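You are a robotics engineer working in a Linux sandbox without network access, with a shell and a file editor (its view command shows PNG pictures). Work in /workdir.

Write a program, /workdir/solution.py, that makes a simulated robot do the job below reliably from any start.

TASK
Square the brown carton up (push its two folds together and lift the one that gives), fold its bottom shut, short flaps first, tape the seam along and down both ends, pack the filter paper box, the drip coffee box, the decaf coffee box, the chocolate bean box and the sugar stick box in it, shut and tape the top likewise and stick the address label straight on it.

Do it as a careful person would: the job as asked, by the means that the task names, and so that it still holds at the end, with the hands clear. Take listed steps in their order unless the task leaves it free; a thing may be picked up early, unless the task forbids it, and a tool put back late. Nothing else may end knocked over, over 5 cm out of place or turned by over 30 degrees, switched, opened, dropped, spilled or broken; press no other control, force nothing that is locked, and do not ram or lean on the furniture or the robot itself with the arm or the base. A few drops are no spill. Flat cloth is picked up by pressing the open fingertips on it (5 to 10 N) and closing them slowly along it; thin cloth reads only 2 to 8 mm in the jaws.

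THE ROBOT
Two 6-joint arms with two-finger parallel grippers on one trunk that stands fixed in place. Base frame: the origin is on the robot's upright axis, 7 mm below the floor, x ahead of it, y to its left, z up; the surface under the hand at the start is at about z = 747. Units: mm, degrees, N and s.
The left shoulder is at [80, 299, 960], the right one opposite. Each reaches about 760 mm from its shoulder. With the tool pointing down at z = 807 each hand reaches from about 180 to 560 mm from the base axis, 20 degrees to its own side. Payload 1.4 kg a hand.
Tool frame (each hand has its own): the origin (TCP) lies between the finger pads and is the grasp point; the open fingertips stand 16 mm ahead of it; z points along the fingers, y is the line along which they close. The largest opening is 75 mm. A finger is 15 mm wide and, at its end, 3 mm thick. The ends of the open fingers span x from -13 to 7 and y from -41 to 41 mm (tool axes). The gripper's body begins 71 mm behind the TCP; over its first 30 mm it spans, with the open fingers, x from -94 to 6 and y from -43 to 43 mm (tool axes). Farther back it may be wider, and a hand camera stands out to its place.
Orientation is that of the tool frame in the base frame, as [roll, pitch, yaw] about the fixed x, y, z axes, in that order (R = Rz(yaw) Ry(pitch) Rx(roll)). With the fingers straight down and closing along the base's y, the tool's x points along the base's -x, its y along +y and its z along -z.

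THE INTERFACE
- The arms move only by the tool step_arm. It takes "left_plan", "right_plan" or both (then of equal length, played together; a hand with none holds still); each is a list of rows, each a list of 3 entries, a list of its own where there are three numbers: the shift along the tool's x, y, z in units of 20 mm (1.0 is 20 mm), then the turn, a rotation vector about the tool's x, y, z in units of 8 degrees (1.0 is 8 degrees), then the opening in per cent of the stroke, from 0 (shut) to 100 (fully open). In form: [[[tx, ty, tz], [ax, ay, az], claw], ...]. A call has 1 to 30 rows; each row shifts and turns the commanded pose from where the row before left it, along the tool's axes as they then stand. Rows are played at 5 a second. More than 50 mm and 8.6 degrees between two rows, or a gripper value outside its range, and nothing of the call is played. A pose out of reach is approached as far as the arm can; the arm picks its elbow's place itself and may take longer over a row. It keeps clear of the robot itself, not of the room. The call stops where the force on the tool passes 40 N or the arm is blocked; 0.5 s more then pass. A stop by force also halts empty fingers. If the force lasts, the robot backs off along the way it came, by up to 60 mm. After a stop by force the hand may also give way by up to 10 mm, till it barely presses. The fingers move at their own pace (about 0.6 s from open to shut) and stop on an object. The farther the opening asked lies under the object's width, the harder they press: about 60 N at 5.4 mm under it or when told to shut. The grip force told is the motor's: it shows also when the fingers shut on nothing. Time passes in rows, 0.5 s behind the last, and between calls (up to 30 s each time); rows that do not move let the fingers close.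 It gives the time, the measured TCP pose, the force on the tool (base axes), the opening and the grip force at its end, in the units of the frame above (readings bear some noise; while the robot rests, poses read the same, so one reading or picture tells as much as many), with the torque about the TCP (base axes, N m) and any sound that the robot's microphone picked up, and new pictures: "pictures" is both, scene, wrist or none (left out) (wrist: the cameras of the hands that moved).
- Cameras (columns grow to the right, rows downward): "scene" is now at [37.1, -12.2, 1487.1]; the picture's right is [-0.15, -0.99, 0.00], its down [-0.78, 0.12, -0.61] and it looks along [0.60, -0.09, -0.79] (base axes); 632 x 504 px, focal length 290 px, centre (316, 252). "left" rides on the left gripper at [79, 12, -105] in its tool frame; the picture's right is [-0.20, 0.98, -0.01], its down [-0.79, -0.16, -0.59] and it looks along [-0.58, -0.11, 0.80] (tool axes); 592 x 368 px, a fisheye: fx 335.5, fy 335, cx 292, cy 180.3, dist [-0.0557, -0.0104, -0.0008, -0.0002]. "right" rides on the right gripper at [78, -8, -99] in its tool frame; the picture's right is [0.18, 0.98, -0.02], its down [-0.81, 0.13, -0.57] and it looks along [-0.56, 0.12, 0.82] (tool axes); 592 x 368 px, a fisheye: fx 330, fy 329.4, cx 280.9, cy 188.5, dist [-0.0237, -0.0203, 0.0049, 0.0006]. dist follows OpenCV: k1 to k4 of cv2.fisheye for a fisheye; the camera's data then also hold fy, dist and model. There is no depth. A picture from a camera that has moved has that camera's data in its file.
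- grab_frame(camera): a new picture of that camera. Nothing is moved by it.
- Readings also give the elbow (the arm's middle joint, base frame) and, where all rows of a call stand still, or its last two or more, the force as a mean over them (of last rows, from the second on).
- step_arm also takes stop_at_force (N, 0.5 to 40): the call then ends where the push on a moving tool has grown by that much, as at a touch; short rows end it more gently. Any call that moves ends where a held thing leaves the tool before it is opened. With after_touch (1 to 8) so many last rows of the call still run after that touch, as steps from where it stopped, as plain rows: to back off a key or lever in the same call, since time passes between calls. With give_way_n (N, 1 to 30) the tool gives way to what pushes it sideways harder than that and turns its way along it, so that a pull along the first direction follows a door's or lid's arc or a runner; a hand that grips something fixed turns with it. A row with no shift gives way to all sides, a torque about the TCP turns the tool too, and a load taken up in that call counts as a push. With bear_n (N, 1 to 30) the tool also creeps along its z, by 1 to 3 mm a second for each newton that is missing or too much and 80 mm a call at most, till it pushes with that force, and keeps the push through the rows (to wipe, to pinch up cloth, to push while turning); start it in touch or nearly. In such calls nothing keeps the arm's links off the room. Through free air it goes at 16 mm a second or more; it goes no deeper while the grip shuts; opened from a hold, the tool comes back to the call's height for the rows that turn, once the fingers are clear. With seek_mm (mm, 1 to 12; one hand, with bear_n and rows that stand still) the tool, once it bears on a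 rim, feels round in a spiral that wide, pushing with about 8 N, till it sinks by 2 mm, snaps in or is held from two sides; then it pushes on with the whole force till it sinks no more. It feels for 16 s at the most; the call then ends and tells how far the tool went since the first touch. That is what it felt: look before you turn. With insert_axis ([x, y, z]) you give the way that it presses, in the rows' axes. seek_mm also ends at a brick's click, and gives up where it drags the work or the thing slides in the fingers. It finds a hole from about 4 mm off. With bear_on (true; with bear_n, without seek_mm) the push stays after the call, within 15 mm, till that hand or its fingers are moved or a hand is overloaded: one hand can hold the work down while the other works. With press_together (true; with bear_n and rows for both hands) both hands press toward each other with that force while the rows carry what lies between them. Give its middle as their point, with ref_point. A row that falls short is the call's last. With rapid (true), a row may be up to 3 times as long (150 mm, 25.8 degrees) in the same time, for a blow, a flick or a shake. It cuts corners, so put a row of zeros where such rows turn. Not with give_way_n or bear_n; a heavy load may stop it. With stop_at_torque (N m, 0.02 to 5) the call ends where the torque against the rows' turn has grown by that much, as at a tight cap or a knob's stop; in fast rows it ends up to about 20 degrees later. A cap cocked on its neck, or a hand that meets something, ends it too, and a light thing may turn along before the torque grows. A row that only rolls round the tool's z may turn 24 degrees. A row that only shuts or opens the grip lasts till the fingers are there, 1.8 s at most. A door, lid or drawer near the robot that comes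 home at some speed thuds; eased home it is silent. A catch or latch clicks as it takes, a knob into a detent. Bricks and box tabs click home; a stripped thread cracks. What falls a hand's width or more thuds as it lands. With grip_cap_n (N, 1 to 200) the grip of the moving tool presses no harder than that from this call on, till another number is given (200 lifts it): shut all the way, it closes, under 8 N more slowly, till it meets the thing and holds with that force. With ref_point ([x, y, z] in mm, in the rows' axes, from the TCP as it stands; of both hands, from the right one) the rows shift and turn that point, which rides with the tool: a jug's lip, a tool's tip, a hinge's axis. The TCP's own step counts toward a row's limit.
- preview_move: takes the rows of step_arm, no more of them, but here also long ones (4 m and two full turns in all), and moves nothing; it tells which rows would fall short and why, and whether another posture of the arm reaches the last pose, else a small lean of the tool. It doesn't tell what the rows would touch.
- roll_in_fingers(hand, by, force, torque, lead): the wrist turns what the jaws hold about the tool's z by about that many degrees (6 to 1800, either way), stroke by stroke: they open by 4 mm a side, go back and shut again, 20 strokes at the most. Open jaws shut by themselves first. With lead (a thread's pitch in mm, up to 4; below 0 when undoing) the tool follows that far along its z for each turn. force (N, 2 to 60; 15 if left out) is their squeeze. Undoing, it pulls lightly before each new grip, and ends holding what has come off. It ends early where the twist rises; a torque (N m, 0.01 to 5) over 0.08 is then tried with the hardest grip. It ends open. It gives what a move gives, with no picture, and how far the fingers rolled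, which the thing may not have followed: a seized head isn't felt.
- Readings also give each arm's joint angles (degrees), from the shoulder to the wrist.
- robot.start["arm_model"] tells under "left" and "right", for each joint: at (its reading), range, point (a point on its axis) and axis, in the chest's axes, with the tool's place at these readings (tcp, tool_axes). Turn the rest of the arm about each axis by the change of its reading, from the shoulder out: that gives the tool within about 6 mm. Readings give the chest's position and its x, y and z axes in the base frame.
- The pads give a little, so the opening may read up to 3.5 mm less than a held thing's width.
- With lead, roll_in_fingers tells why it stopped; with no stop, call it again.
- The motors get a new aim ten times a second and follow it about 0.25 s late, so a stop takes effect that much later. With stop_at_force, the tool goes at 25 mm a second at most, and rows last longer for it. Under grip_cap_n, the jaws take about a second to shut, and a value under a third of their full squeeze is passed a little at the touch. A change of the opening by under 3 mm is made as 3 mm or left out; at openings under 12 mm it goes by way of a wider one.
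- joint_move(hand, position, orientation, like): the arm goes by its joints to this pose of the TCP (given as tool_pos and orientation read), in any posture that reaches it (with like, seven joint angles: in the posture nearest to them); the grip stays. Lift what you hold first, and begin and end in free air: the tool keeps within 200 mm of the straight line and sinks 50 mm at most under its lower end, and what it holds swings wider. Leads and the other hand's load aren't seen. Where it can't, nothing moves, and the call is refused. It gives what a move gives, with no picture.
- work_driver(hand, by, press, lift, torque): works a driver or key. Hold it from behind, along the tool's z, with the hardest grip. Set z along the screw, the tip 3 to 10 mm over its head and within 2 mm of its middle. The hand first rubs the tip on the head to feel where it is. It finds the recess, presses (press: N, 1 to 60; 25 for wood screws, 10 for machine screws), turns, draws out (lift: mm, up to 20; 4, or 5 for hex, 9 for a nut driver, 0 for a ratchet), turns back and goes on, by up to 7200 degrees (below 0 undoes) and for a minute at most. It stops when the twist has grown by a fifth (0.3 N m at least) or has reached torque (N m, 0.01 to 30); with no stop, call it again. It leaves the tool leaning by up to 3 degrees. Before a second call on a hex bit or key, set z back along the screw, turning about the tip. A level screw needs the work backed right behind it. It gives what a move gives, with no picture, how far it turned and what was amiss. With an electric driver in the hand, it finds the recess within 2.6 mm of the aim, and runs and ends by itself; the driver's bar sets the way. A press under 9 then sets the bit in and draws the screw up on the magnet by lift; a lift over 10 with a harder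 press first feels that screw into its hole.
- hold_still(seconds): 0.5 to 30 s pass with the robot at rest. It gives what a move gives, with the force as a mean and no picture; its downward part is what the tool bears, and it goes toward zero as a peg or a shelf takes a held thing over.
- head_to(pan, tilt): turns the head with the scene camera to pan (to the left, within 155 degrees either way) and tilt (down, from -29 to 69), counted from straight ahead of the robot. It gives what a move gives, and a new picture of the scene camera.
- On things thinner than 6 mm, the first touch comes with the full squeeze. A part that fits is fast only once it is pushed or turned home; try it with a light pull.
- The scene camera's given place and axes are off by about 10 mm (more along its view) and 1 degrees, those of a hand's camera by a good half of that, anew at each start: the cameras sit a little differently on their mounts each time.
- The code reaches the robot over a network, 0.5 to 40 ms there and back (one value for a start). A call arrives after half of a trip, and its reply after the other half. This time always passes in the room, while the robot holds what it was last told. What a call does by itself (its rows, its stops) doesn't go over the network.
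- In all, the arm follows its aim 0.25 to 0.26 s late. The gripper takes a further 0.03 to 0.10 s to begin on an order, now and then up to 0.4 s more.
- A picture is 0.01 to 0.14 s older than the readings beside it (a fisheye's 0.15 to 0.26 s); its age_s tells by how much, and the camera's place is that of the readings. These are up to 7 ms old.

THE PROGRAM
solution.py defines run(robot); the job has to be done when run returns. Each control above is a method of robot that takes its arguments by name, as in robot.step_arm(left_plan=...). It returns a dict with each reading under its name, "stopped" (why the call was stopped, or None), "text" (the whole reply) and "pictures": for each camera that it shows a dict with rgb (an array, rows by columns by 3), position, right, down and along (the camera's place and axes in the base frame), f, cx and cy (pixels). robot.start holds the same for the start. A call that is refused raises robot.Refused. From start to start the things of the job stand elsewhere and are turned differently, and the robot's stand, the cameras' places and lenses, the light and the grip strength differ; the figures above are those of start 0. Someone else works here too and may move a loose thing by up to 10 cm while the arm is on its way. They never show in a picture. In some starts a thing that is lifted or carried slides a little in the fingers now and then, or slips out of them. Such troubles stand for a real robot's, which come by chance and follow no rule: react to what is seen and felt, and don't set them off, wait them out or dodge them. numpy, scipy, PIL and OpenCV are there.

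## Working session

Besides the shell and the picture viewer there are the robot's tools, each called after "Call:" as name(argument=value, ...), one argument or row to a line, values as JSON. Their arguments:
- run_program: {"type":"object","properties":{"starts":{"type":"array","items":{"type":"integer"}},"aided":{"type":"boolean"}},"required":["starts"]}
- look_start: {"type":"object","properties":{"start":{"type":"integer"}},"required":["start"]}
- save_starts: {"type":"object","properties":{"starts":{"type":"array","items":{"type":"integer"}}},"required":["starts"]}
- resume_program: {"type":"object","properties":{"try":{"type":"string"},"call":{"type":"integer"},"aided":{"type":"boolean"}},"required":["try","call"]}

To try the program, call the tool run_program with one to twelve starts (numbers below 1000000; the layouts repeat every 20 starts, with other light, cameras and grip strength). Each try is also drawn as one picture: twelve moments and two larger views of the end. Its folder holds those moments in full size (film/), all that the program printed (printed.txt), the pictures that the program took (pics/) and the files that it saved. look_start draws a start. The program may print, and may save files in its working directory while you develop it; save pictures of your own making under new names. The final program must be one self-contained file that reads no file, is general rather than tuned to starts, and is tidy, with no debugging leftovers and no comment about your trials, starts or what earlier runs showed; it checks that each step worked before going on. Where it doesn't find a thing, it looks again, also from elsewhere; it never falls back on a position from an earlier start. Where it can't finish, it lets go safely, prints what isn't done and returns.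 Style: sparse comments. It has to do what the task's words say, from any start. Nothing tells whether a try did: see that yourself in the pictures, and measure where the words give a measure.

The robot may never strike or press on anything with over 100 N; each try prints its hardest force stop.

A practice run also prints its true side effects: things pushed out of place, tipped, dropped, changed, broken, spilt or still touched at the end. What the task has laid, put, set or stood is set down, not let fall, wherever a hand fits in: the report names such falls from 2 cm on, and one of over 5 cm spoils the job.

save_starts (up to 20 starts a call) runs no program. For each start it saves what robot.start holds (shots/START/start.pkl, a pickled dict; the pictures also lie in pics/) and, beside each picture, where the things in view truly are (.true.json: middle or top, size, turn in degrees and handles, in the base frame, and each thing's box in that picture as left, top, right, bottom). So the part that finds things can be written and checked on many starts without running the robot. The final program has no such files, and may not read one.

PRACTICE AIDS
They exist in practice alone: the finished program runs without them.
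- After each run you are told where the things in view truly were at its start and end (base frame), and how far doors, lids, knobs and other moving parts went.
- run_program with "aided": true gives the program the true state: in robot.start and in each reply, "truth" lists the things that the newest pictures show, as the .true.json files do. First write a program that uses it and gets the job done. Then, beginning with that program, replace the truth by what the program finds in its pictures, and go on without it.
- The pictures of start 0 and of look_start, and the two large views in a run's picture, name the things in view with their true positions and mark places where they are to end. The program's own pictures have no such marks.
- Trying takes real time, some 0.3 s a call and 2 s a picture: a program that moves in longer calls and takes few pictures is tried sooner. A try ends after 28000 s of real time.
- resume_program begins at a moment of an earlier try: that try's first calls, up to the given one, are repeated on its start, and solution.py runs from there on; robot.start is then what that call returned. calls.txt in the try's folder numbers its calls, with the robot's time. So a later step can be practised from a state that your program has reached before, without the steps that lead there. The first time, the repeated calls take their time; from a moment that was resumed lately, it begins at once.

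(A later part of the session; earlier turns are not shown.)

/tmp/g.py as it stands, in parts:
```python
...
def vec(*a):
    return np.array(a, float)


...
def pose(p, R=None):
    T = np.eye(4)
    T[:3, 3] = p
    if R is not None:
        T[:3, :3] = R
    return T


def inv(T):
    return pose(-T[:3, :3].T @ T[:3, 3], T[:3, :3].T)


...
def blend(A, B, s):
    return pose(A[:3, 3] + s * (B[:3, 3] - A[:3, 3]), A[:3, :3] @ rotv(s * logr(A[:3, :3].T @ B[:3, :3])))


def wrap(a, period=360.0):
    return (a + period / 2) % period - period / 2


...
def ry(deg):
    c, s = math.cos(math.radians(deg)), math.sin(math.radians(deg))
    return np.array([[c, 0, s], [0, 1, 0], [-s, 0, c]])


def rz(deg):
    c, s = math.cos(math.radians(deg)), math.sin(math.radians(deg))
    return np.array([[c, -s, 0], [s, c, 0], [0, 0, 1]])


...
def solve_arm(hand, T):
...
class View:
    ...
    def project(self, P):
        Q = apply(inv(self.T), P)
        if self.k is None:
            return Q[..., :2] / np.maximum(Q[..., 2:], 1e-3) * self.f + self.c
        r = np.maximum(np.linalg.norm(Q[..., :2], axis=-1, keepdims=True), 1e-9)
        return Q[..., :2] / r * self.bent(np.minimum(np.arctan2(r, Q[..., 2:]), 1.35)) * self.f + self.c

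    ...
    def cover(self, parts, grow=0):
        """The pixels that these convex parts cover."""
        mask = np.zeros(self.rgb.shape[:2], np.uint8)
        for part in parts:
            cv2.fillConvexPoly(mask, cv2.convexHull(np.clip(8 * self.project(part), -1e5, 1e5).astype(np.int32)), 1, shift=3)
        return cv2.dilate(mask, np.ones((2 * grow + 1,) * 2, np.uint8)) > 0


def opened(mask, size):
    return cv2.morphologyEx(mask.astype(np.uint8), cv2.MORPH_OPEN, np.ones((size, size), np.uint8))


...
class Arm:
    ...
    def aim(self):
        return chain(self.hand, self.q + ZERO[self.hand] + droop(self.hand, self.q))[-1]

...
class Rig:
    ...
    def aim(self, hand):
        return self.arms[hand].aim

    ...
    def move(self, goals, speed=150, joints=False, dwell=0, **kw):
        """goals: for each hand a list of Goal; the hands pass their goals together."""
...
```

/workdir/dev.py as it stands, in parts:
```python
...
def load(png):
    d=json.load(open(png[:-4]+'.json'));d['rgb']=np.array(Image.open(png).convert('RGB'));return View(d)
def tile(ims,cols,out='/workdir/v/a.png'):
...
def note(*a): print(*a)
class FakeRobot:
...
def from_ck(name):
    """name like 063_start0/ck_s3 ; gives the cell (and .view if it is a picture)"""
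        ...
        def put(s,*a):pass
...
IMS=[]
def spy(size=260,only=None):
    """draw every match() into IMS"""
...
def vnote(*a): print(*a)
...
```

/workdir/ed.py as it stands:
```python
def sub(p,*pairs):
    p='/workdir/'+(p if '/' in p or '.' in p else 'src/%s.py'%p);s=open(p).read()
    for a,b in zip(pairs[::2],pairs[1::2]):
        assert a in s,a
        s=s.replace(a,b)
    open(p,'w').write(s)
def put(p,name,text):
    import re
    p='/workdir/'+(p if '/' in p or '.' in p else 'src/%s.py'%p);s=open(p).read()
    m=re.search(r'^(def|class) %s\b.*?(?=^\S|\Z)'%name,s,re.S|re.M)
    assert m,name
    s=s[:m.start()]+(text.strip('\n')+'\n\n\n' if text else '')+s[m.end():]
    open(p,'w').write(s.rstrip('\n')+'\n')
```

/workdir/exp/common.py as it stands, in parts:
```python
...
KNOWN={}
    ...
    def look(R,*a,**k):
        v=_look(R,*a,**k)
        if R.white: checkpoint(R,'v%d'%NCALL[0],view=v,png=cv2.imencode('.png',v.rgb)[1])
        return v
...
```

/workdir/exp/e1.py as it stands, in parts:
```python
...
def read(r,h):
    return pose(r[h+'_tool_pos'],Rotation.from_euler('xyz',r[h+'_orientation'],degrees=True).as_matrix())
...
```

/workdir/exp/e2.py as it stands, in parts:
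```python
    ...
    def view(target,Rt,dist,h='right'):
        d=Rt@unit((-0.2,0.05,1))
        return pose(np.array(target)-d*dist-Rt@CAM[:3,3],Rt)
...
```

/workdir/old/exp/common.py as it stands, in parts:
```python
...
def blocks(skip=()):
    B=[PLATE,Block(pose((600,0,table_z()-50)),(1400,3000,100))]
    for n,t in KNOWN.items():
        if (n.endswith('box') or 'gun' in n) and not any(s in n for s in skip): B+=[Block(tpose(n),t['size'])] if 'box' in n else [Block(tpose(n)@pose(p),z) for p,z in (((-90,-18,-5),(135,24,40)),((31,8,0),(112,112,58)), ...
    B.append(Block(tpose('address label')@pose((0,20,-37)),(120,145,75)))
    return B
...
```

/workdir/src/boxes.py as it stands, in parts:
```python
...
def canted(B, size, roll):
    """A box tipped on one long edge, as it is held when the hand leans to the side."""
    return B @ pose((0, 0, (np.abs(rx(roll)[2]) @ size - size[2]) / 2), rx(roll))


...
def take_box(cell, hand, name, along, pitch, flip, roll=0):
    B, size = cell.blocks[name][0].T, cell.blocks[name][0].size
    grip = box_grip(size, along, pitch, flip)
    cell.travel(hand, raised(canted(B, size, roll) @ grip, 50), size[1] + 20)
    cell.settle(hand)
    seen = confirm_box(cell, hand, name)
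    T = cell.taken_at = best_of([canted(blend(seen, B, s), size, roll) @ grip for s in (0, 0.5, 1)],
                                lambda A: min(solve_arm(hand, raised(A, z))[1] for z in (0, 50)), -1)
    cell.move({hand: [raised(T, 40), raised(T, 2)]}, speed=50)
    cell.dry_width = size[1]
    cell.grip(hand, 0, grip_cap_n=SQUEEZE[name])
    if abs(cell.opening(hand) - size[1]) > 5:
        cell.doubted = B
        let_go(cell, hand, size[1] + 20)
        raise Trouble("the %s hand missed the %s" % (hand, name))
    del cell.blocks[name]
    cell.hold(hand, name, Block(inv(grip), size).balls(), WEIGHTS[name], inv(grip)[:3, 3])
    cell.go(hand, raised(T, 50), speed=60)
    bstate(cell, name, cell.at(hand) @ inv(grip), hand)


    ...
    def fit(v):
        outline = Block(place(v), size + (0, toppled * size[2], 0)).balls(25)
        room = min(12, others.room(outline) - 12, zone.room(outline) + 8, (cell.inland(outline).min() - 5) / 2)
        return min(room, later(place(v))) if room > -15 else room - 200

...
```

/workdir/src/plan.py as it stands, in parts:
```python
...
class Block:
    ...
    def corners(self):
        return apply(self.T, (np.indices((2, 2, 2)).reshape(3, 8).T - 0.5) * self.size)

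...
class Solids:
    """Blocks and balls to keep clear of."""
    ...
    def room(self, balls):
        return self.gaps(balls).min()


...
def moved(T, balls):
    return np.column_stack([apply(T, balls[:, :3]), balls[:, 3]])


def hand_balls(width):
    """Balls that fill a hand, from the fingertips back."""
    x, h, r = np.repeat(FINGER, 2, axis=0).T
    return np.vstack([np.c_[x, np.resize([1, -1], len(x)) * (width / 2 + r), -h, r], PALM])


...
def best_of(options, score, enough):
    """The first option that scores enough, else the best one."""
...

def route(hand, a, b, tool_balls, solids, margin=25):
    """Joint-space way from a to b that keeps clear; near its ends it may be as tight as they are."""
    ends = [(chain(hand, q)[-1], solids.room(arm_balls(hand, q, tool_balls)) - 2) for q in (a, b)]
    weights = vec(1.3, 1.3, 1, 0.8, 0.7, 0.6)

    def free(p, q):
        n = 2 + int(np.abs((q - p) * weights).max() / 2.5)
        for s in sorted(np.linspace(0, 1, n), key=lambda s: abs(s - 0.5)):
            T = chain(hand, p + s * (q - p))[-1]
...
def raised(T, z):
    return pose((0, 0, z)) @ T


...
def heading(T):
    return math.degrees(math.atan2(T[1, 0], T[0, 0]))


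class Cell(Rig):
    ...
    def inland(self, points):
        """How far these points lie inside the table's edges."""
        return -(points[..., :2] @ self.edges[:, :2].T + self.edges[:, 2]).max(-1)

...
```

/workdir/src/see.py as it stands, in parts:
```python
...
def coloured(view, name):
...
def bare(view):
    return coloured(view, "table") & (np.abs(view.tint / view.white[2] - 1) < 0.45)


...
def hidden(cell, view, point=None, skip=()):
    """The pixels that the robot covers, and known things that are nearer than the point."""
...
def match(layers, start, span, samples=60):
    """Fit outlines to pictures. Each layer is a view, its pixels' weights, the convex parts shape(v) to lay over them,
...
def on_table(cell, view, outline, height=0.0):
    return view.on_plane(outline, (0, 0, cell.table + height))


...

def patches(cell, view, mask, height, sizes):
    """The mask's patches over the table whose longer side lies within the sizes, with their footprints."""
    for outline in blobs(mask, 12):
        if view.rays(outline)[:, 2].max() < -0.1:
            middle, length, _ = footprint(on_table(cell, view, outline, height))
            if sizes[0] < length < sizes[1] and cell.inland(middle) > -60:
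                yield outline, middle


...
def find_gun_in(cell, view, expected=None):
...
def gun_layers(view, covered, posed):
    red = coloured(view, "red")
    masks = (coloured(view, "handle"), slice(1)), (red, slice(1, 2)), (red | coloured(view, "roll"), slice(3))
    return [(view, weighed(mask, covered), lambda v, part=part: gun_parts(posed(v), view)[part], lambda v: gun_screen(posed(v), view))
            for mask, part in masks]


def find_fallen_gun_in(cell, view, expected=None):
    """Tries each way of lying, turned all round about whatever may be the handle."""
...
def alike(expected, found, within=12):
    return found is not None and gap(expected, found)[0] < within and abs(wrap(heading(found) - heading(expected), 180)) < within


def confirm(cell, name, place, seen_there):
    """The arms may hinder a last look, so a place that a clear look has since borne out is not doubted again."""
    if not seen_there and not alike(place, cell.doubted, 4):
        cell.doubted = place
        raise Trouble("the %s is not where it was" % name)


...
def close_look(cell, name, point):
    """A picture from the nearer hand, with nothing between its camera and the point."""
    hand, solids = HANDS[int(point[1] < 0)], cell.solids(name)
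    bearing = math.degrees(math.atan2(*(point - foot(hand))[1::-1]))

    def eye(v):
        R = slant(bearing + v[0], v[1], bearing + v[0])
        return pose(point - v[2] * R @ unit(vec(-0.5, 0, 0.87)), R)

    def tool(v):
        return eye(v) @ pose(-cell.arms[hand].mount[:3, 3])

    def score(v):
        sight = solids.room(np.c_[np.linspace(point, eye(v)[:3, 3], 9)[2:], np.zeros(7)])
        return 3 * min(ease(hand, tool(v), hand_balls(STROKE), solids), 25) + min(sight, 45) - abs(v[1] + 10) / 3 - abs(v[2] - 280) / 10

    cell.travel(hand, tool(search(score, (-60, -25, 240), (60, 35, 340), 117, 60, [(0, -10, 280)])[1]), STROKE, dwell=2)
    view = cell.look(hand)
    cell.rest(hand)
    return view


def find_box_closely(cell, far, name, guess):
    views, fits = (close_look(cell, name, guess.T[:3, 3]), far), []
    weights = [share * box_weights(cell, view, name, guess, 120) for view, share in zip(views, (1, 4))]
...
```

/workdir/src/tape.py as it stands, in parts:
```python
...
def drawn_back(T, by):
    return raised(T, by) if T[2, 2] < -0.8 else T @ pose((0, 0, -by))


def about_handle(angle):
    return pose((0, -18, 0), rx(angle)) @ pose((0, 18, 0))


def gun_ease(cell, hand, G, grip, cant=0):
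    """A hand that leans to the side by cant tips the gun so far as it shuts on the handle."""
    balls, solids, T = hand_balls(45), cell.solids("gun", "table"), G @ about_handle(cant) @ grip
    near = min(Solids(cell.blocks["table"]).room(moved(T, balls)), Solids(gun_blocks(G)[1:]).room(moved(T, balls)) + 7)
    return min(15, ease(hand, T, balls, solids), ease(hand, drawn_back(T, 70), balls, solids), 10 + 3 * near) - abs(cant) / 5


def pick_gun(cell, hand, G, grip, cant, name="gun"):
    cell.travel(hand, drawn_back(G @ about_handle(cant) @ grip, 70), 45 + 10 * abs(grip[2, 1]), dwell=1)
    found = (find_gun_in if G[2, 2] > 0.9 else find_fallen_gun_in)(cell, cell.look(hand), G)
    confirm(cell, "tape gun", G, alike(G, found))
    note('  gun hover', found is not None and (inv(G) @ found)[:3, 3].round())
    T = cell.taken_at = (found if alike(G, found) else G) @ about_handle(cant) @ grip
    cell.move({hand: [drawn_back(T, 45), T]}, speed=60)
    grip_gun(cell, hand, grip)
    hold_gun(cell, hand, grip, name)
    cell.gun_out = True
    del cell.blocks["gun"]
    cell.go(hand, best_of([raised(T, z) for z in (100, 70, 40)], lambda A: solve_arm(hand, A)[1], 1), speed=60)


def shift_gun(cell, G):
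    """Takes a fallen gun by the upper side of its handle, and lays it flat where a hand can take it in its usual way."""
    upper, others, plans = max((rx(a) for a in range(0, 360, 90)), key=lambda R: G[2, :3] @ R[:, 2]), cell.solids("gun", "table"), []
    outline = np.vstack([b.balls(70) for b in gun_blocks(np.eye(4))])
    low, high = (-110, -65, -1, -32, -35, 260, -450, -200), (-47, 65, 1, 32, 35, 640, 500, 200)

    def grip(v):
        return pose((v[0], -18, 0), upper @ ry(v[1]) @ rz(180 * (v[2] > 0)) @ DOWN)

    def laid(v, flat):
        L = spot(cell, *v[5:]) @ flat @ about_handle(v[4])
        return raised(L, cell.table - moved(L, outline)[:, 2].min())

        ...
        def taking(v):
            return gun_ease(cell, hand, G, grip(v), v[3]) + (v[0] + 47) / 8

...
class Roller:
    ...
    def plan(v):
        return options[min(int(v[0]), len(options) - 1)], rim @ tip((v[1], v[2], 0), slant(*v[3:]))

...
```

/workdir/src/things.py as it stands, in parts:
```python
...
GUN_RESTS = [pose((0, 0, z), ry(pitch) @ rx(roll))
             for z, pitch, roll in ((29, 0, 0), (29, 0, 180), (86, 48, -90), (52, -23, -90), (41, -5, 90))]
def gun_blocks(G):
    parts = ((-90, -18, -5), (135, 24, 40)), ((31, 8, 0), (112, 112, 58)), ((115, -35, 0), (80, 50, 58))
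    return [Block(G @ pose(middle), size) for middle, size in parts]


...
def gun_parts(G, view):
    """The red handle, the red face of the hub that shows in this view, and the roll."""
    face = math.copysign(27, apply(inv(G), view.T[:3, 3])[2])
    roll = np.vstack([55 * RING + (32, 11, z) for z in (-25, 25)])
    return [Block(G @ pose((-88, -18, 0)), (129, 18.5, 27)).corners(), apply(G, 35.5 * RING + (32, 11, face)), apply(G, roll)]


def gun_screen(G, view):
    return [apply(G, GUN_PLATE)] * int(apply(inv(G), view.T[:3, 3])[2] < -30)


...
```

```bash
cd /workdir && for s in 248 19 267 220 241 266 270 274 263; do echo "== $s"; W=130 ./lg 081 $s 5 9 | grep -E '^ gun|^opening|TROUBLE|STEP [59]' | sed -E 's/ (tape_seam|free_hands):.*//; s/ call.*//' ; done
```

```text
== 248
STEP 5 tape the bottom
 gun [466 -271 776] -16 [0 0 1] right 15 0
 gun hover [-1 -1 0]
TROUBLE TEST DROP 0
 gun [467 -270 776] -14 [0 0 1] right 15 0
 gun hover [-2 -1 0]
STEP 9 tape the top
 gun [468 -264 776] -11 [0 0 1] right 15 0
 gun hover [-2 -1 0]
TROUBLE TEST DROP 3
 gun [564 750 798] 84 [0.2 1 0] left -111 10
 gun plan left right 10 [-47 -39 -1 -6 12 490 -283 1]
 gun plan left left 10 [-48 -36 0 -12 -12 505 387 -78]
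TROUBLE the tape gun is not where it was
 gun [387 511 841] 71 [-0.6 -0.8 0] left -175 -20
 gun plan left right 10 [-47 -57 0 0 -9 524 -220 -60]
 gun plan left left 8 [-48 -40 0 6 18 617 426 68]
TROUBLE the tape gun is not where it was
 gun [387 511 841] 71 [-0.6 -0.8 0] left -175 -20
 gun plan left right 10 [-47 -59 0 -1 -9 542 -208 -47]
 gun plan left left 8 [-48 -40 0 6 18 617 426 68]
 gun hover [12 -4 -14]
opening 0.0
TROUBLE the left hand missed the tape gun's handle
 gun [387 511 841] 71 [-0.6 -0.8 0] left -175 -20
 gun plan left right 10 [-47 -57 0 0 -9 524 -220 -60]
 gun plan left left 8 [-48 -40 0 6 18 617 426 68]
 gun hover [13 -4 -14]
opening 0.0
TROUBLE the left hand missed the tape gun's handle
 gun [387 511 841] 71 [-0.6 -0.8 0] left -175 -20
 gun plan left right 10 [-47 -59 0 -1 -9 542 -208 -47]
 gun plan left left 8 [-48 -40 0 6 18 617 426 68]
 gun hover [13 -6 -15]
opening 0.0
TROUBLE the left hand missed the tape gun's handle
== 19
STEP 5 tape the bottom
 gun [506 -286 781] 36 [0 0 1] right 15 0
 gun hover [-1 -3 0]
TROUBLE TEST DROP 3
 gun [417 458 785] -82 [0 0 1] left -170 0
 gun plan left right 11 [-90 -6 0 0 0 396 -151 -1]
 gun hover [3 -8 -4]
 gun [379 -147 784] -1 [0 0 1] right 15 0
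 gun hover [-1 -1 -3]
 gun [508 -289 781] 36 [0 0 1] right 15 0
 gun hover [0 -2 0]
STEP 9 tape the top
 gun [508 -287 781] 38 [0 0 1] right 15 0
 gun hover [-1 -2 0]
TROUBLE the tape does not take on the carton
TROUBLE TEST DROP 6
 gun [465 499 847] 65 [-0.6 -0.8 0] left -175 -10
 gun plan left right 10 [-47 -48 -1 -1 -9 434 -266 -98]
 gun plan left left 9 [-47 -21 0 -25 14 610 444 71]
TROUBLE the tape gun is not where it was
 gun [465 497 846] 65 [-0.6 -0.8 0] left -175 -10
 gun plan left right 10 [-47 -48 -1 -1 -9 434 -266 -98]
 gun plan left left 3 [-48 -38 0 -9 9 398 -244 -21]
 gun hover False
opening 0.0
TROUBLE the left hand missed the tape gun's handle
 gun [466 498 846] 64 [-0.6 -0.8 0] left -175 -10
 gun plan left right 10 [-47 -48 -1 -1 -9 434 -266 -98]
 gun plan left left 3 [-48 -38 0 -9 9 398 -244 -21]
 gun hover False
opening 0.0
TROUBLE the left hand missed the tape gun's handle
 gun [465 497 847] 65 [-0.6 -0.8 0] left -176 -10
 gun plan left right 10 [-47 -48 -1 -1 -9 434 -266 -98]
 gun plan left left 9 [-47 -21 0 -25 14 607 457 71]
 gun hover False
opening 0.0
TROUBLE the left hand missed the tape gun's handle
== 267
STEP 5 tape the bottom
 gun [460 -296 776] -24 [0 0 1] right 15 0
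 gun hover [-3 -1 0]
TROUBLE TEST DROP 3
 gun [150 716 764] 140 [-0.1 0 1] left -171 0
 gun plan left right 11 [-47 -22 0 3 0 340 -150 -60]
TROUBLE the tape gun is not where it was
TROUBLE the tape gun is nowhere to be seen
TROUBLE the tape gun is nowhere to be seen
TROUBLE the tape gun is nowhere to be seen
TROUBLE the tape gun is nowhere to be seen
== 220
STEP 5 tape the bottom
 gun [471 -284 766] 7 [0 0 1] right 15 0
 gun hover [-1 -1 0]
TROUBLE the tape does not take on the carton
TROUBLE TEST DROP 4
 gun [445 -174 788] 41 [0.4 -0.9 0] right -7 20
 gun hover [-5 -6 8]
TROUBLE an arm fell short of its goal
 gun [446 -175 787] 42 [0.4 -0.9 0] right -10 20
 gun plan left right 10 [-49 -22 -1 -28 -9 550 -184 -69]
 gun plan left left 8 [-49 -17 -1 -30 19 372 -202 -6]
 gun plan right right 10 [-48 -37 0 0 -8 574 -273 -92]
 gun plan right left 4 [-50 -32 0 -3 8 466 -129 24]
TROUBLE the tape gun is not where it was
 gun [446 -174 787] 42 [0.4 -0.9 0] right -10 20
 gun plan left right 10 [-49 -21 -1 -28 -9 549 -191 -69]
 gun plan left left 8 [-49 -17 -1 -30 19 372 -201 -6]
 gun plan right right 10 [-48 -37 0 0 -8 574 -273 -92]
 gun plan right left 4 [-50 -32 0 -3 8 466 -129 24]
 gun hover [-27 -10 4]
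opening 45.8
TROUBLE the right hand missed the tape gun's handle
 gun [445 -175 787] 42 [0.4 -0.9 0] right -12 20
 gun plan left right 10 [-47 -21 -1 -28 -8 528 -187 -69]
 gun plan left left 8 [-70 15 -1 -28 27 356 -160 16]
 gun plan right right 10 [-48 -37 0 0 -8 574 -273 -92]
 gun plan right left 4 [-50 -32 0 -3 8 466 -129 24]
 gun hover [-26 -10 2]
 gun [566 -282 764] -93 [0 0 1] right 15 0
 gun hover [-3 -2 2]
== 241
STEP 5 tape the bottom
 gun [434 -234 770] 4 [0 0 1] right 15 0
 gun hover [-2 -1 0]
TROUBLE TEST DROP 1
 gun [491 -162 788] 72 [0.3 -0.9 0] right -124 20
 gun plan right right 10 [-47 7 -1 0 -8 443 -31 -7]
 gun plan right left 3 [-52 2 -1 1 11 442 -116 52]
TROUBLE the tape gun is not where it was
 gun [490 -162 788] 72 [0.3 -0.9 0] right -124 20
 gun plan right right 10 [-47 7 -1 0 -8 443 -31 -7]
 gun plan right left 3 [-52 2 -1 1 11 442 -116 52]
 gun hover [12 -4 5]
opening 45.8
TROUBLE the right hand missed the tape gun's handle
 gun [488 -162 788] 71 [0.3 -0.9 0] right -124 20
 gun plan right right 10 [-47 7 -1 0 -8 443 -31 -7]
 gun plan right left 5 [-59 2 -1 -1 18 362 -5 160]
 gun hover [15 -1 7]
opening 45.8
TROUBLE the right hand missed the tape gun's handle
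 gun [487 -162 788] 70 [0.3 -0.9 0] right -123 20
 gun plan right right 10 [-47 7 -1 0 -8 443 -31 -7]
 gun plan right left 3 [-52 2 -1 1 11 442 -116 52]
 gun hover [12 -3 7]
opening 45.8
TROUBLE the right hand missed the tape gun's handle
 gun [486 -160 788] 69 [0.3 -0.9 0] right -121 20
 gun plan right right 10 [-47 7 -1 0 -8 443 -31 -7]
 gun plan right left 3 [-64 12 -1 -7 9 443 -123 59]
TROUBLE the tape gun is not where it was
== 266
STEP 5 tape the bottom
 gun [397 -283 777] -11 [0 0 1] right 15 0
 gun hover [-2 -2 0]
TROUBLE TEST DROP 2
 gun [334 -29 777] -17 [0 0 1] right -16 -10
 gun plan left right 11 [-59 10 -1 0 0 340 -50 30]
 gun plan right right 11 [-47 4 1 -1 0 340 -150 -60]
TROUBLE the tape gun is not where it was
 gun [334 -28 776] -17 [0 0 1] right -15 -10
 gun plan left right 11 [-59 9 -1 0 0 340 -50 30]
 gun plan right right 11 [-47 13 0 -4 0 340 -150 -60]
 gun hover [-1 -2 1]
 gun [338 -153 776] -62 [0 0 1] right 15 0
 gun hover [-4 0 1]
 gun [400 -285 777] -11 [0 0 1] right 15 0
 gun hover [-1 -1 0]
TROUBLE stopped in row 7 (left hand): the held thing left the tool pack_boxes:2649 pack_box:2379 travel:840 move:383
TROUBLE the sugar is not where it was pack_boxes:2649 pack_box:2377 take_box:2147 confirm_box:1354
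STEP 9 tape the top
 gun [400 -283 777] -11 [0 0 1] right 15 0
 gun hover [-1 -1 0]
TROUBLE TEST DROP 5
 gun [417 -159 802] -2 [0.4 -0.9 0] right -144 20
 gun plan left right 10 [-57 -7 -1 -5 -8 513 -251 -96]
 gun plan left left 10 [-55 -5 0 0 8 598 390 65]
 gun plan right right 10 [-47 -10 -1 10 -12 420 -114 -16]
 gun plan right left 7 [-50 23 -1 0 32 368 366 190]
TROUBLE the tape gun is not where it was
 gun [417 -159 802] -2 [0.4 -0.9 0] right -144 20
 gun plan left right 10 [-58 -6 0 -6 -10 505 -212 -82]
 gun plan left left 10 [-56 1 0 -5 8 520 446 71]
 gun plan right right 10 [-47 -10 -1 10 -12 420 -114 -16]
 gun plan right left 7 [-50 22 -1 0 32 359 370 191]
 gun hover [-5 -14 6]
opening 45.1
TROUBLE the left hand missed the tape gun's handle
 gun [418 -151 803] -5 [0.4 -0.9 0] right -156 20
 gun plan left right 10 [-54 -9 -1 -11 -12 495 -202 -73]
 gun plan left left 10 [-53 -6 -1 1 8 603 388 65]
 gun plan right right 10 [-47 -9 -1 11 -12 414 -119 -16]
 gun plan right left 7 [-50 23 -1 0 32 368 366 190]
TROUBLE the tape gun is not where it was
 gun [418 -151 803] -5 [0.4 -0.9 0] right -156 20
 gun plan left right 10 [-54 -9 -1 -11 -12 495 -202 -73]
 gun plan left left 10 [-53 -6 -1 1 8 603 388 65]
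 gun plan right right 10 [-47 -10 -1 10 -12 420 -114 -16]
 gun plan right left 7 [-50 23 -1 0 32 368 366 190]
 gun hover [-4 -9 -3]
 gun [574 435 780] 14 [0 0 -1] left -153 20
 gun plan left left 11 [-47 -22 0 3 0 340 350 60]
 gun hover [1 -2 2]
opening 0.0
TROUBLE the left hand missed the tape gun's handle
 gun [605 447 779] 11 [0 0 -1] left -154 -20
 gun plan left left 11 [-47 -22 0 3 0 340 350 60]
 gun hover [-4 -4 -3]
 gun [335 377 779] 61 [0 0 -1] left 15 0
 gun hover [7 0 -3]
== 270
STEP 5 tape the bottom
 gun [353 -294 769] -2 [0 0 1] right -1 0
 gun hover [-1 -1 0]
TROUBLE TEST DROP 6
 gun [561 0 767] -90 [0 0 -1] left -50 20
 gun plan right left 7 [-47 34 0 13 -3 335 -32 -145]
TROUBLE the tape gun is not where it was
 gun [561 1 767] -90 [0 0 -1] left -50 20
 gun plan right left 6 [-47 34 0 13 -3 335 -32 -145]
 gun hover False
opening 0.0
TROUBLE the right hand missed the tape gun's handle
 gun [558 -5 765] -85 [0 0 -1] left -106 10
 gun plan right left 11 [-50 32 0 15 0 340 -50 -150]
TROUBLE the tape gun is not where it was
 gun [556 -6 767] -85 [0 0 -1] left -105 10
 gun plan right left 11 [-49 32 0 16 0 340 -50 -150]
 gun hover False
opening 0.0
TROUBLE the right hand missed the tape gun's handle
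 gun [556 -16 767] -86 [0 0 -1] left -105 10
 gun plan right left 11 [-60 32 1 16 0 326 -60 -150]
 gun hover [11 1 -3]
 gun [327 -57 763] -147 [-0.1 0 -1] left 15 0
 gun hover [3 0 -5]
== 274
STEP 5 tape the bottom
 gun [557 -223 766] 9 [0 0 1] right 11 0
 gun hover [-1 0 0]
TROUBLE stopped in row 7 (right hand): the held thing left the tool
 gun [558 -236 766] 7 [0 0 1] right 6 -10
 gun hover [-4 0 0]
 gun [563 -222 766] 9 [0 0 1] right 12 0
 gun hover [-1 0 0]
TROUBLE the tape does not take on the carton
 gun [564 -220 766] 11 [0 0 1] right 12 0
 gun hover [-1 0 0]
TROUBLE TEST DROP 2
 gun [609 29 770] -117 [0 0 -1] left -126 20
 gun plan left left 10 [-48 10 1 32 0 398 -79 33]
TROUBLE the tape gun is not where it was
 gun [616 27 771] -119 [0.1 0 -1] left -131 20
 gun plan left left 9 [-52 26 1 31 4 398 -33 -132]
TROUBLE the tape gun is not where it was
 gun [624 25 771] -120 [0.1 0 -1] left -136 20
 gun plan left left 3 [-50 25 1 32 -2 390 37 189]
TROUBLE the tape gun is not where it was
== 263
STEP 5 tape the bottom
 gun [472 -185 774] -5 [0 0 1] right 15 0
 gun hover [-1 0 0]
TROUBLE TEST DROP 7
 gun [486 -181 774] -2 [0 0 1] right 15 0
 gun hover [-2 -1 0]
STEP 9 tape the top
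 gun [484 -184 774] -3 [0 0 1] right 15 0
 gun hover [0 0 0]
TROUBLE the tape gun's roller has lost its way on the carton
 gun [480 -183 774] -3 [0 0 1] right 15 0
 gun hover [0 0 0]
TROUBLE the tape does not take on the carton
 gun [483 -182 774] -2 [0 0 1] right 15 0
 gun hover [-1 0 0]
TROUBLE the tape does not take on the carton
TROUBLE stopped in row 4 (left hand): the held thing left the tool
 gun [639 435 776] -58 [0 0 -1] left -3 20
TROUBLE the tape gun is not where it was
 gun [646 440 776] -57 [0 0 -1] left -107 20
 gun plan left left 11 [-47 -49 0 19 0 420 350 60]
 gun hover [2 -2 -1]
TROUBLE the left hand cannot reach [640 489 815]
```

```bash
cd /workdir && cat > mkg.py <<'E'
# fallen gun cases: scene view at rest followed by a hand view
exec(open('/workdir/dev.py').read());from_ck('')
out=[]
for d in sorted(glob.glob('runs/07[89]_*')+glob.glob('runs/08?_*')+glob.glob('runs/09?_*')):
    last=None;cur=None
    for n in sorted(int(f.split('_v')[1][:-4]) for f in glob.glob(d+'/ck_v*.pkl')):
        KNOWN.clear();c=from_ck(f'{d[5:]}/ck_v{n}')
        if any(c.holding.values()) or 'red tape gun' not in KNOWN or c.gun_home is None or not c.gun_out: continue
        t=KNOWN['red tape gun'];key=np.array(t['centre'])
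        if np.linalg.norm(key-c.gun_home[:3,3])<25: continue
        if c.view.camera=='scene':
            if last is None or np.linalg.norm(key-last)>15: last=key;cur=[d[5:],n,None,t['centre'],t['yaw'],t['tilt']];out.append(cur)
        elif cur and cur[2] is None: cur[2]=n
for o in out: print(o)
json.dump(out,open('cal/guncases.json','w'))
E
python3 mkg.py; sed -n '/^GUN_/,/^BOXES/p;/^def gun_parts/,/^def flat_block/p' src/things.py | cut -c1-220
```

```text
['081_start19', 326, 329, [411.0, 458.0, 790.0], -83.0, 21]
['081_start19', 348, 350, [377.0, -144.0, 779.0], -1.0, 0]
['081_start19', 796, 799, [489.0, 574.0, 779.0], -80.0, 0]
['081_start220', 359, 362, [439.0, -173.0, 786.0], 43.0, 90]
['081_start220', 401, 403, [545.0, -258.0, 769.0], -81.0, 3]
['081_start233', 428, 431, [466.0, -45.0, 903.0], 89.0, 90]
['081_start233', 440, 443, [437.0, 59.0, 790.0], -57.0, 90]
['081_start233', 452, 455, [497.0, 37.0, 790.0], -67.0, 90]
['081_start233', 487, 489, [339.0, -53.0, 770.0], 30.0, 0]
['081_start241', 349, 352, [482.0, -162.0, 789.0], 75.0, 90]
['081_start248', 835, 838, [506.0, 544.0, 795.0], -104.0, 90]
['081_start248', 840, 843, [440.0, 585.0, 775.0], -128.0, 0]
['081_start262', 338, 342, [462.0, 58.0, 826.0], -76.0, 90]
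['081_start263', 982, 985, [583.0, 421.0, 775.0], -68.0, 175]
['081_start263', 987, 990, [636.0, 444.0, 774.0], -61.0, 176]
['081_start266', 361, 365, [330.0, -26.0, 776.0], -16.0, 0]
['081_start266', 389, 391, [338.0, -149.0, 776.0], -61.0, 0]
['081_start266', 846, 849, [417.0, -157.0, 796.0], -1.0, 90]
['081_start266', 887, 889, [581.0, 400.0, 777.0], 36.0, 178]
['081_start266', 897, 900, [606.0, 445.0, 774.0], 8.0, 176]
['081_start266', 916, 918, [337.0, 378.0, 774.0], 60.0, 176]
['081_start267', 298, 302, [284.0, 593.0, 795.0], -55.0, 90]
['081_start270', 353, 356, [559.0, -5.0, 768.0], -96.0, 176]
['081_start270', 369, 372, [577.0, 25.0, 768.0], -101.0, 175]
['081_start270', 374, 377, [554.0, -11.0, 768.0], -91.0, 176]
['081_start270', 385, 388, [582.0, 16.0, 768.0], -102.0, 174]
['081_start270', 406, 408, [325.0, -60.0, 769.0], -148.0, 180]
['081_start274', 565, 568, [609.0, 36.0, 765.0], -119.0, 176]
['081_start274', 575, 578, [626.0, 32.0, 765.0], -122.0, 175]
['081_start5', 328, 331, [536.0, -285.0, 766.0], -36.0, 0]
['081_start5', 466, 469, [532.0, -153.0, 766.0], -61.0, 0]
GUN_WEIGHT, GUN_MIDDLE = 4.6, vec(18, -3, -5)
GUN_BALLS = np.array([[x, -18, 0, 18] for x in range(-140, -20, 25)]
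                     + [[31 + 35 * math.cos(a), 12 + 35 * math.sin(a), 0, 32] for a in np.arange(0, 6.28, 0.8)]
                     + [[110, -30, 0, 28], [140, -47, 15, 14], [140, -47, -15, 14]], float)
GUN_PLATE = np.array([[x, y, -28] for x, y in ((-42, 23), (70, 23), (146, -50), (138, -56), (-41, -34))], float)
# How it can lie on the table: hub up, plate up, and three ways on edge.
GUN_RESTS = [pose((0, 0, z), ry(pitch) @ rx(roll))
             for z, pitch, roll in ((29, 0, 0), (29, 0, 180), (86, 48, -90), (52, -23, -90), (41, -5, 90))]


def gun_blocks(G):
    parts = ((-90, -18, -5), (135, 24, 40)), ((31, 8, 0), (112, 112, 58)), ((115, -35, 0), (80, 50, 58))
    return [Block(G @ pose(middle), size) for middle, size in parts]


BOXES = {"filter paper box": vec(100, 55, 28), "drip coffee box": vec(95, 52, 40), "decaf coffee box": vec(95, 52, 40),
def gun_parts(G, view):
    """The red handle, the red face of the hub that shows in this view, and the roll."""
    face = math.copysign(27, apply(inv(G), view.T[:3, 3])[2])
    roll = np.vstack([55 * RING + (32, 11, z) for z in (-25, 25)])
    return [Block(G @ pose((-88, -18, 0)), (129, 18.5, 27)).corners(), apply(G, 35.5 * RING + (32, 11, face)), apply(G, roll)]


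def gun_screen(G, view):
    return [apply(G, GUN_PLATE)] * int(apply(inv(G), view.T[:3, 3])[2] < -30)


def flat_block(flat):
```

```bash
cd /workdir && cat > gv.py <<'E'
# gv.py i j ... : shows fallen gun cases (scene, hand) with the fit
exec(open('dev.py').read());from_ck('');vnote=lambda *a:None
C=json.load(open('cal/guncases.json'));ims=[]
def crop(v,p,G,r):
    P=v.project(p);k=100/r;A=np.array([[k,0,100-k*P[0]],[0,k,100-k*P[1]]])
    im=cv2.warpAffine((255*(v.rgb/255.)**0.7).astype(np.uint8),A,(200,200),flags=cv2.INTER_CUBIC)
    if G is not None:
        for q in gun_parts(G,v): cv2.polylines(im,[cv2.convexHull((v.project(q)*k+A[:,2]).round().astype(np.int32))],True,(0,255,0))
    return im
for i in map(int,sys.argv[1:]):
    r,a,b,p=C[i][:4];c=from_ck(f'{r}/ck_v{a}');h=from_ck(f'{r}/ck_v{b}');G=find_fallen_gun_in(c,c.view)
    ims+=[crop(c.view,vec(*p),G,70),crop(h.view,vec(*p),G,230)[::-1,::-1]]
tile(ims,6)
E
python3 gv.py 2 3 9 10 11 21 22 27 17
```

```text
(no output)
```

View /workdir/v/a.png

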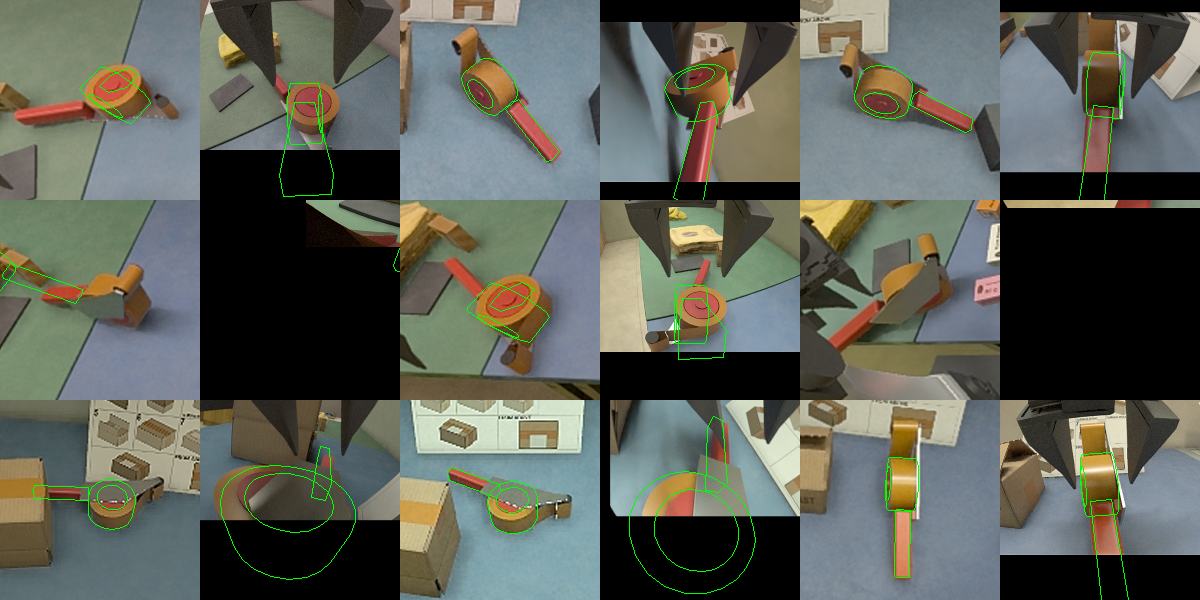

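```bash
cd /workdir && W=140 ./lg 081 274 5 5 | tail -16; python3 vw.py 081_start274 from=560; python3 vw.py 081_start274 565 568 570 c=570,80,790 z=2.2 s=360,240 draw=0
```

```text
 !call 558 heard: snap
 !call 559 heard: thud
TROUBLE TEST DROP 2 tape_seam:2661 run_tape:2059 move:383 play2:2889
carton@565 1 [471 247] -10 off [-3 129] -8 shear 0 [90 90] err [-3 1] 0
 gun [609 29 770] -117 [0 0 -1] left -126 20
 gun plan left left 10 [-48 10 1 32 0 398 -79 33]
TROUBLE the tape gun is not where it was free_hands:2689 take_gun:1878 shift_gun:1865 pick_gun:1822
carton@570 1 [471 246] -10 off [0 0] 0 shear 0 [90 90] err [-3 1] 0
 gun [616 27 771] -119 [0.1 0 -1] left -131 20
 gun plan left left 9 [-52 26 1 31 4 398 -33 -132]
TROUBLE the tape gun is not where it was free_hands:2689 take_gun:1878 shift_gun:1865 pick_gun:1822
carton@575 1 [471 247] -10 off [0 0] 0 shear 0 [90 90] err [-4 1] 0
 gun [624 25 771] -120 [0.1 0 -1] left -136 20
 gun plan left left 3 [-50 25 1 32 -2 390 37 189]
TROUBLE the tape gun is not where it was free_hands:2689 take_gun:1878 shift_gun:1865 pick_gun:1822
GAVE UP
565 566 568l 570 571 573l 575 576 578l
```

View /workdir/v/a.png

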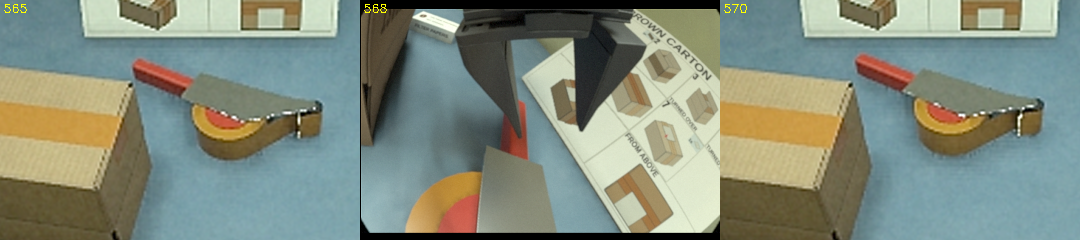

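```bash
cd /workdir && cat > t1.py <<'E'
exec(open('/workdir/ed.py').read())
sub('src/see.py','def patches(cell, view, mask, height, sizes):','def patches(cell, view, mask, height, sizes, beyond=60):','cell.inland(middle) > -60','cell.inland(middle) > -beyond')
put('src/see.py','find_fallen_gun_in','''def find_fallen_gun_in(cell, view):
    """Tries each way of lying, turned all round about whatever may be the handle."""
    handle, fits = pose((-88, -18, 0)), []
    lookalikes = view.cover([b.corners() for name in ("carton", "drip coffee box") for b in cell.blocks.get(name, [])])
    own = (coloured(view, "red") | coloured(view, "roll")) & ~lookalikes

    def guesses():
        for outline, _ in patches(cell, view, opened(coloured(view, "red"), 2), 48, (30, 230), 250):
            for rest in GUN_RESTS:
                at = on_table(cell, view, outline, (rest @ handle)[2, 3]).mean(0)
                yield max((pose(at, rz(turn) @ rest[:3, :3]) @ inv(handle) for turn in range(0, 360, 12)),
                          key=lambda G: np.sum(own[view.cover(gun_parts(G, view)) & ~view.cover(gun_screen(G, view))] - 0.4))

    for G in guesses():
        def posed(v):
            pivot = pose((G @ handle)[:3, 3], rz(heading(G)))
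            return pivot @ pose((*v[:2], 0), rz(v[2]) @ ry(v[3])) @ inv(pivot) @ G

        covered = hidden(cell, view, G[:3, 3], ["gun"]) | coloured(view, "carton")
        v, quality, weight = match(gun_layers(view, covered, posed)[::-1], np.zeros(4), (25, 25, 12, 3), 20)
        vnote('  fallen', G[:3, 3].round(), round(heading(G)), v.round(), round(quality, 2), round(weight))
        if quality > 0.45 and np.mean(coloured(view, "red")[view.cover(gun_parts(posed(v), view)[:1])]) > 0.3:
            fits.append((weight, posed(v)))
    return max(fits, key=lambda fit: fit[0], default=(0, None))[1]


def find_handle_in(cell, view, G, grip):
    """The gun's pose by its handle alone, for a hand too near to see the rest."""
    pivot = pose((G @ grip)[:3, 3], rz(heading(G)))

    def posed(v):
        return pivot @ pose((*v[:2], 0), rz(v[2])) @ inv(pivot) @ G

    own = coloured(view, "handle") | (np.abs(np.angle(view.tint, deg=True)) < 24) & (np.abs(view.tint) > 0.25)
    weights = np.select([own, bare(view), hidden(cell, view)], [1, -1, 0], -0.5)
    v, quality, _ = match([(view, weights, lambda v: gun_parts(posed(v), view)[:1], lambda v: gun_screen(posed(v), view))],
                          np.zeros(3), (3, 30, 12), 40)
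    vnote('  handle', v.round(), round(quality, 2))
    return posed(np.clip(v, (-8, -35, -15), (8, 35, 15))) if quality > 0.5 else None
''')
sub('src/tape.py','''    found = (find_gun_in if G[2, 2] > 0.9 else find_fallen_gun_in)(cell, cell.look(hand), G)
    confirm(cell, "tape gun", G, alike(G, found))
    note('  gun hover', found is not None and (inv(G) @ found)[:3, 3].round())
    T = cell.taken_at = (found if alike(G, found) else G) @ about_handle(cant) @ grip
''','''    view = cell.look(hand)
    found = None if cell.gun_out else find_gun_in(cell, view, G)
    found = found if alike(G, found) else find_handle_in(cell, view, G, grip) if cell.gun_out else None
    confirm(cell, "tape gun", G, found is not None)
    note('  gun hover', found is not None and (inv(G) @ found)[:3, 3].round())
    T = cell.taken_at = within_reach(hand, [A @ about_handle(cant) @ grip for A in (G if found is None else found, G)])
''','''    near = min(Solids(cell.blocks["table"]).room(moved(T, balls)), Solids(gun_blocks(G)[1:]).room(moved(T, balls)) + 7)
''','''    plate = Solids([Block(G @ pose((0, -5, -28)), (96, 58, 3))]).room(moved(T, np.vstack([hand_balls(55), hand_balls(22)])))
    near = min(plate - 3, Solids(cell.blocks["table"]).room(moved(T, balls)), Solids(gun_blocks(G)[1:]).room(moved(T, balls)) + 7)
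''','(-47, 65, 1, 32, 35, 640, 500, 200)','(-52, 65, 1, 32, 35, 640, 500, 200)','(v[0] + 47) / 8','(v[0] + 52) / 8',
'cell.move({hand: [drawn_back(T, 45), T]}, speed=60)','cell.move({hand: [within_reach(hand, [drawn_back(T, 45), cell.aim(hand)]), T]}, speed=60)')
sub('src/plan.py','def route(','''def within_reach(hand, poses):
    """The first pose, moved toward the second as far as the arm needs."""
    return best_of([blend(*poses, s) for s in np.linspace(0, 1, 5)], lambda T: solve_arm(hand, T)[1], -1)


def route(''')
sub('src/boxes.py','''    T = cell.taken_at = best_of([canted(blend(seen, B, s), size, roll) @ grip for s in (0, 0.5, 1)],
                                lambda A: min(solve_arm(hand, raised(A, z))[1] for z in (0, 50)), -1)
''','''    T = cell.taken_at = raised(within_reach(hand, [raised(canted(A, size, roll) @ grip, 50) for A in (seen, B)]), -50)
''')
E
python3 t1.py; cat > evf.py <<'E'
exec(open('dev.py').read());from_ck('');vnote=lambda *a:None
import multiprocessing
def one(a):
    i,(r,a,b,p,yaw,tilt)=a;c=from_ck(f'{r}/ck_v{a}');G=find_fallen_gun_in(c,c.view)
    if G is None: return i,None
    h=from_ck(f'{r}/ck_v{b}');t=KNOWN['red tape gun'];H=find_handle_in(h,h.view,G,pose((-60,-18,0)))
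    return i,tilt,(G[:3,3]-p).round(),round(wrap(heading(G)-yaw,360)),'|',H is not None and ((rz(-yaw)@(H[:3,3]-t['centre'])).round(),round(wrap(heading(H)-t['yaw'],360)))
for r in multiprocessing.Pool(2).map(one,enumerate(json.load(open('cal/guncases.json')))): print(re.sub(r' +',' ',' '.join(map(str,r)).replace('array','').replace('.','')))
E
time python3 evf.py
```

```text
0 21 [ 7 1 -6] 1 | (([-0, 4, -6]), 3)
1 0 [ 2 -3 5] 0 | (([ 2, -2, 5]), 0)
2 0 [ 3 -2 -1] 0 | (([ 2, -2, -1]), -2)
3 90 [ 7 -1 1] -2 | (([-3, 6, 1]), 2)
4 3 [ 21 -23 -5] -13 | (([12, -5, -2]), -2)
5 90 [ -33 94 -114] -156 | (([-12, 2, -1]), -7)
6 90 [ 3 -3 2] -1 | (([ 9, -13, 2]), -11)
7 90 [ 3 -3 -0] 0 | (([ 2, -2, -0]), -1)
8 0 [5 0 2] -1 | (([12, -3, 2]), -2)
9 90 [ 8 0 -1] -3 | (([ 10, -15, -1]), -9)
10 90 [ 59 225 19] -173 | False
11 0 [-0 -2 -1] -1 | (([ 8, 2, -1]), 0)
12 90 [ 76 178 -42] 168 | False
13 175 [59 15 2] 12 | (([ 1, -0, 3]), 1)
14 176 [ 7 -4 2] 4 | (([11, -6, 2]), -2)
15 0 [ 3 -3 0] -1 | (([-4, -2, 0]), -1)
16 0 [ 0 -5 -0] -1 | (([ 3, -2, -0]), -2)
17 90 [-0 -2 7] -1 | (([-5, 5, 7]), 5)
18 178 [-7 35 3] -22 | (([-6, -1, 6]), -3)
19 176 [-1 1 5] 2 | (([-5, -4, 5]), -2)
20 176 [-1 -0 6] 1 | (([ 5, -3, 6]), 0)
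21 90 [ 4 6 -5] 4 | (([ 3, -16, -5]), -8)
22 176 [ 5 6 -5] 7 | False
23 175 [-20 -31 -2] 16 | (([ 2, -7, -2]), -3)
24 176 [ 3 5 -2] 6 | (([ 1, -4, -2]), -2)
25 174 [-26 -32 -1] 16 | (([ 1, 2, -1]), 1)
26 180 [ 3 4 -7] 1 | (([-2, -0, -7]), 2)
27 176 [-1 -6 6] 1 | (([ 9, -5, 6]), 1)
28 175 [-2 -8 6] 3 | (([ 15, -10, 6]), -1)
29 0 [ 6 -1 -0] -1 | (([ 9, 8, -0]), 3)
30 0 [ 4 -2 -2] 0 | (([ 5, 8, -2]), 4)
real	1m45.515s
user	3m18.968s
sys	0m1.150s
```

```bash
cd /workdir && cat > t1.py <<'E'
exec(open('/workdir/ed.py').read())
put('src/see.py','find_handle_in','''def find_handle_in(cell, view, G):
    """The gun's sideways place by its handle alone, for a hand too near to see the rest."""
    def posed(v):
        return pose(v[0] * rz(heading(G))[:, 1]) @ G

    own = coloured(view, "red") | (np.abs(np.angle(view.tint, deg=True)) < 24) & (np.abs(view.tint) > 0.25)
    weights = np.select([own, bare(view), hidden(cell, view)], [1, -1, 0], -0.3)
    v, quality, _ = match([(view, weights, lambda v: gun_parts(posed(v), view)[:1], lambda v: gun_screen(posed(v), view))], [0], [30], 20)
    vnote('  handle', v.round(), round(quality, 2))
    return posed(v) if quality > 0.5 and abs(v[0]) < 35 else None
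''')
sub('src/tape.py','''    found = None if cell.gun_out else find_gun_in(cell, view, G)
    found = found if alike(G, found) else find_handle_in(cell, view, G, grip) if cell.gun_out else None
    confirm(cell, "tape gun", G, found is not None)
''','''    found = find_handle_in(cell, view, G) if cell.gun_out else find_gun_in(cell, view, G)
    there = alike(G, found, 35 if cell.gun_out else 12)
    confirm(cell, "tape gun", G, there)
''','(G if found is None else found, G)','(found if there else G, G)')
E
python3 t1.py; sed -i 's/,G,pose((-60,-18,0)))/,G)/; s/(rz(-yaw)@(H\[:3,3\]-t\[.centre.\])).round()/round((rz(-t["yaw"])@(apply(H,vec(-65,0,0))-t["centre"]))[1])/; s/c=from_ck(f.{r}\/ck_v{a}.)/c=from_ck(f"{r}\/ck_v{a+os.path.exists(f"runs\/{r}\/ck_v{a+1}.pkl")}")/' evf.py; python3 evf.py | sed 's/.*|//' | tr '\n' ' '; cat > t3.py <<'E'
exec(open('dev.py').read());from_ck('');spy(150,1)
c=from_ck('081_start248/ck_v836');print(find_fallen_gun_in(c,c.view)[:3,3])
tile(IMS[:20:2],10)
E
python3 t3.py
```

```text
 (-1, 1)  (-2, 0)  (0, 0)  (-4, -2)  (1, 0)  (0, 0)  (-1, 0)  (-1, -1)  (0, -1)  (-3, -3)  False  (1, -1)  False  (-1, 4)  (2, 4)  (-1, -1)  (0, -1)  (-3, -1)  (1, 3)  (-1, 4)  (-2, 2)  (6, 4)  False  False  False  (3, 5)  (-3, 1)  (-4, 3)  (-3, 3)  (3, -1)  (1, 0)   fallen [541. 546. 776.] -96 [  2.   0. -10. -10.] 0.05 -192
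  fallen [541. 725. 776.] 96 [-9. -5.  0. -1.] 0.23 229
  fallen [480. 494. 833.] -24 [ 17. -13.  31.  -4.] 0.15 168
  fallen [556. 714. 799.] 72 [ 59.  -8.  12. -10.] 0.66 846
  fallen [551. 733. 788.] 84 [ 26. -11.  -1.  -6.] 0.61 837
[563.4 767.3 814.4]
```

View /workdir/v/a.png

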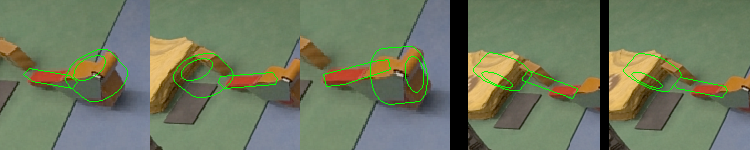

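```bash
cd /workdir && cat > t1.py <<'E'
exec(open('/workdir/ed.py').read())
sub('src/see.py','''                yield max((pose(at, rz(turn) @ rest[:3, :3]) @ inv(handle) for turn in range(0, 360, 12)),
                          key=lambda G: np.sum(own[view.cover(gun_parts(G, view)) & ~view.cover(gun_screen(G, view))] - 0.4))
''','''                yield max((pose(at, rz(turn) @ rest[:3, :3]) @ inv(handle) for turn in range(0, 360, 12)), key=promise)
''','''    def guesses():
''','''    def promise(G):
        shown = view.cover(gun_parts(G, view)) & ~view.cover(gun_screen(G, view))
        return np.sum(own[shown] - 0.4) + 10 * min(cell.inland(G[:3, 3]) + 50, 0)

    def guesses():
''','fits.append((weight, posed(v)))','fits.append((weight + promise(posed(v)), posed(v)))')
E
python3 t1.py; cat > t3.py <<'E'
exec(open('dev.py').read());from_ck('');V=vnote;vnote=lambda *a:None
c=from_ck('081_start248/ck_v836');print(find_fallen_gun_in(c,c.view)[:3,3])
c=from_ck('081_start270/ck_v354');G=find_fallen_gun_in(c,c.view)
spy(150,1);vnote=V
c=from_ck('081_start270/ck_v356');find_handle_in(c,c.view,G)
c=from_ck('081_start262/ck_v339');print(find_fallen_gun_in(c,c.view)[:3,3])
tile(IMS[:2]+IMS[2:20:2],10)
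E
python3 t3.py; python3 vw.py 081_start262 from=336 | cut -c1-40
```

```text
[509.6 542.7 794.8]
  handle [10.] 0.06
  fallen [521.  51. 773.] -108 [-56.   6. -11.   3.] 0.11 329
  fallen [541.  51. 773.] -72 [-33.  22.  -2.   5.] 0.58 740
  fallen [459.  74. 830.] -60 [  1.   3. -16. -10.] 0.69 1322
  fallen [483.  63. 796.] -120 [-15.  -2.   8.  13.] 0.67 1024
  fallen [498.  68. 785.] -120 [-44.  -4.   9.   1.] 0.2 728
[453.3  57.3 839.6]
338 339 342l 344 345 348l 359r 360 370l 
```

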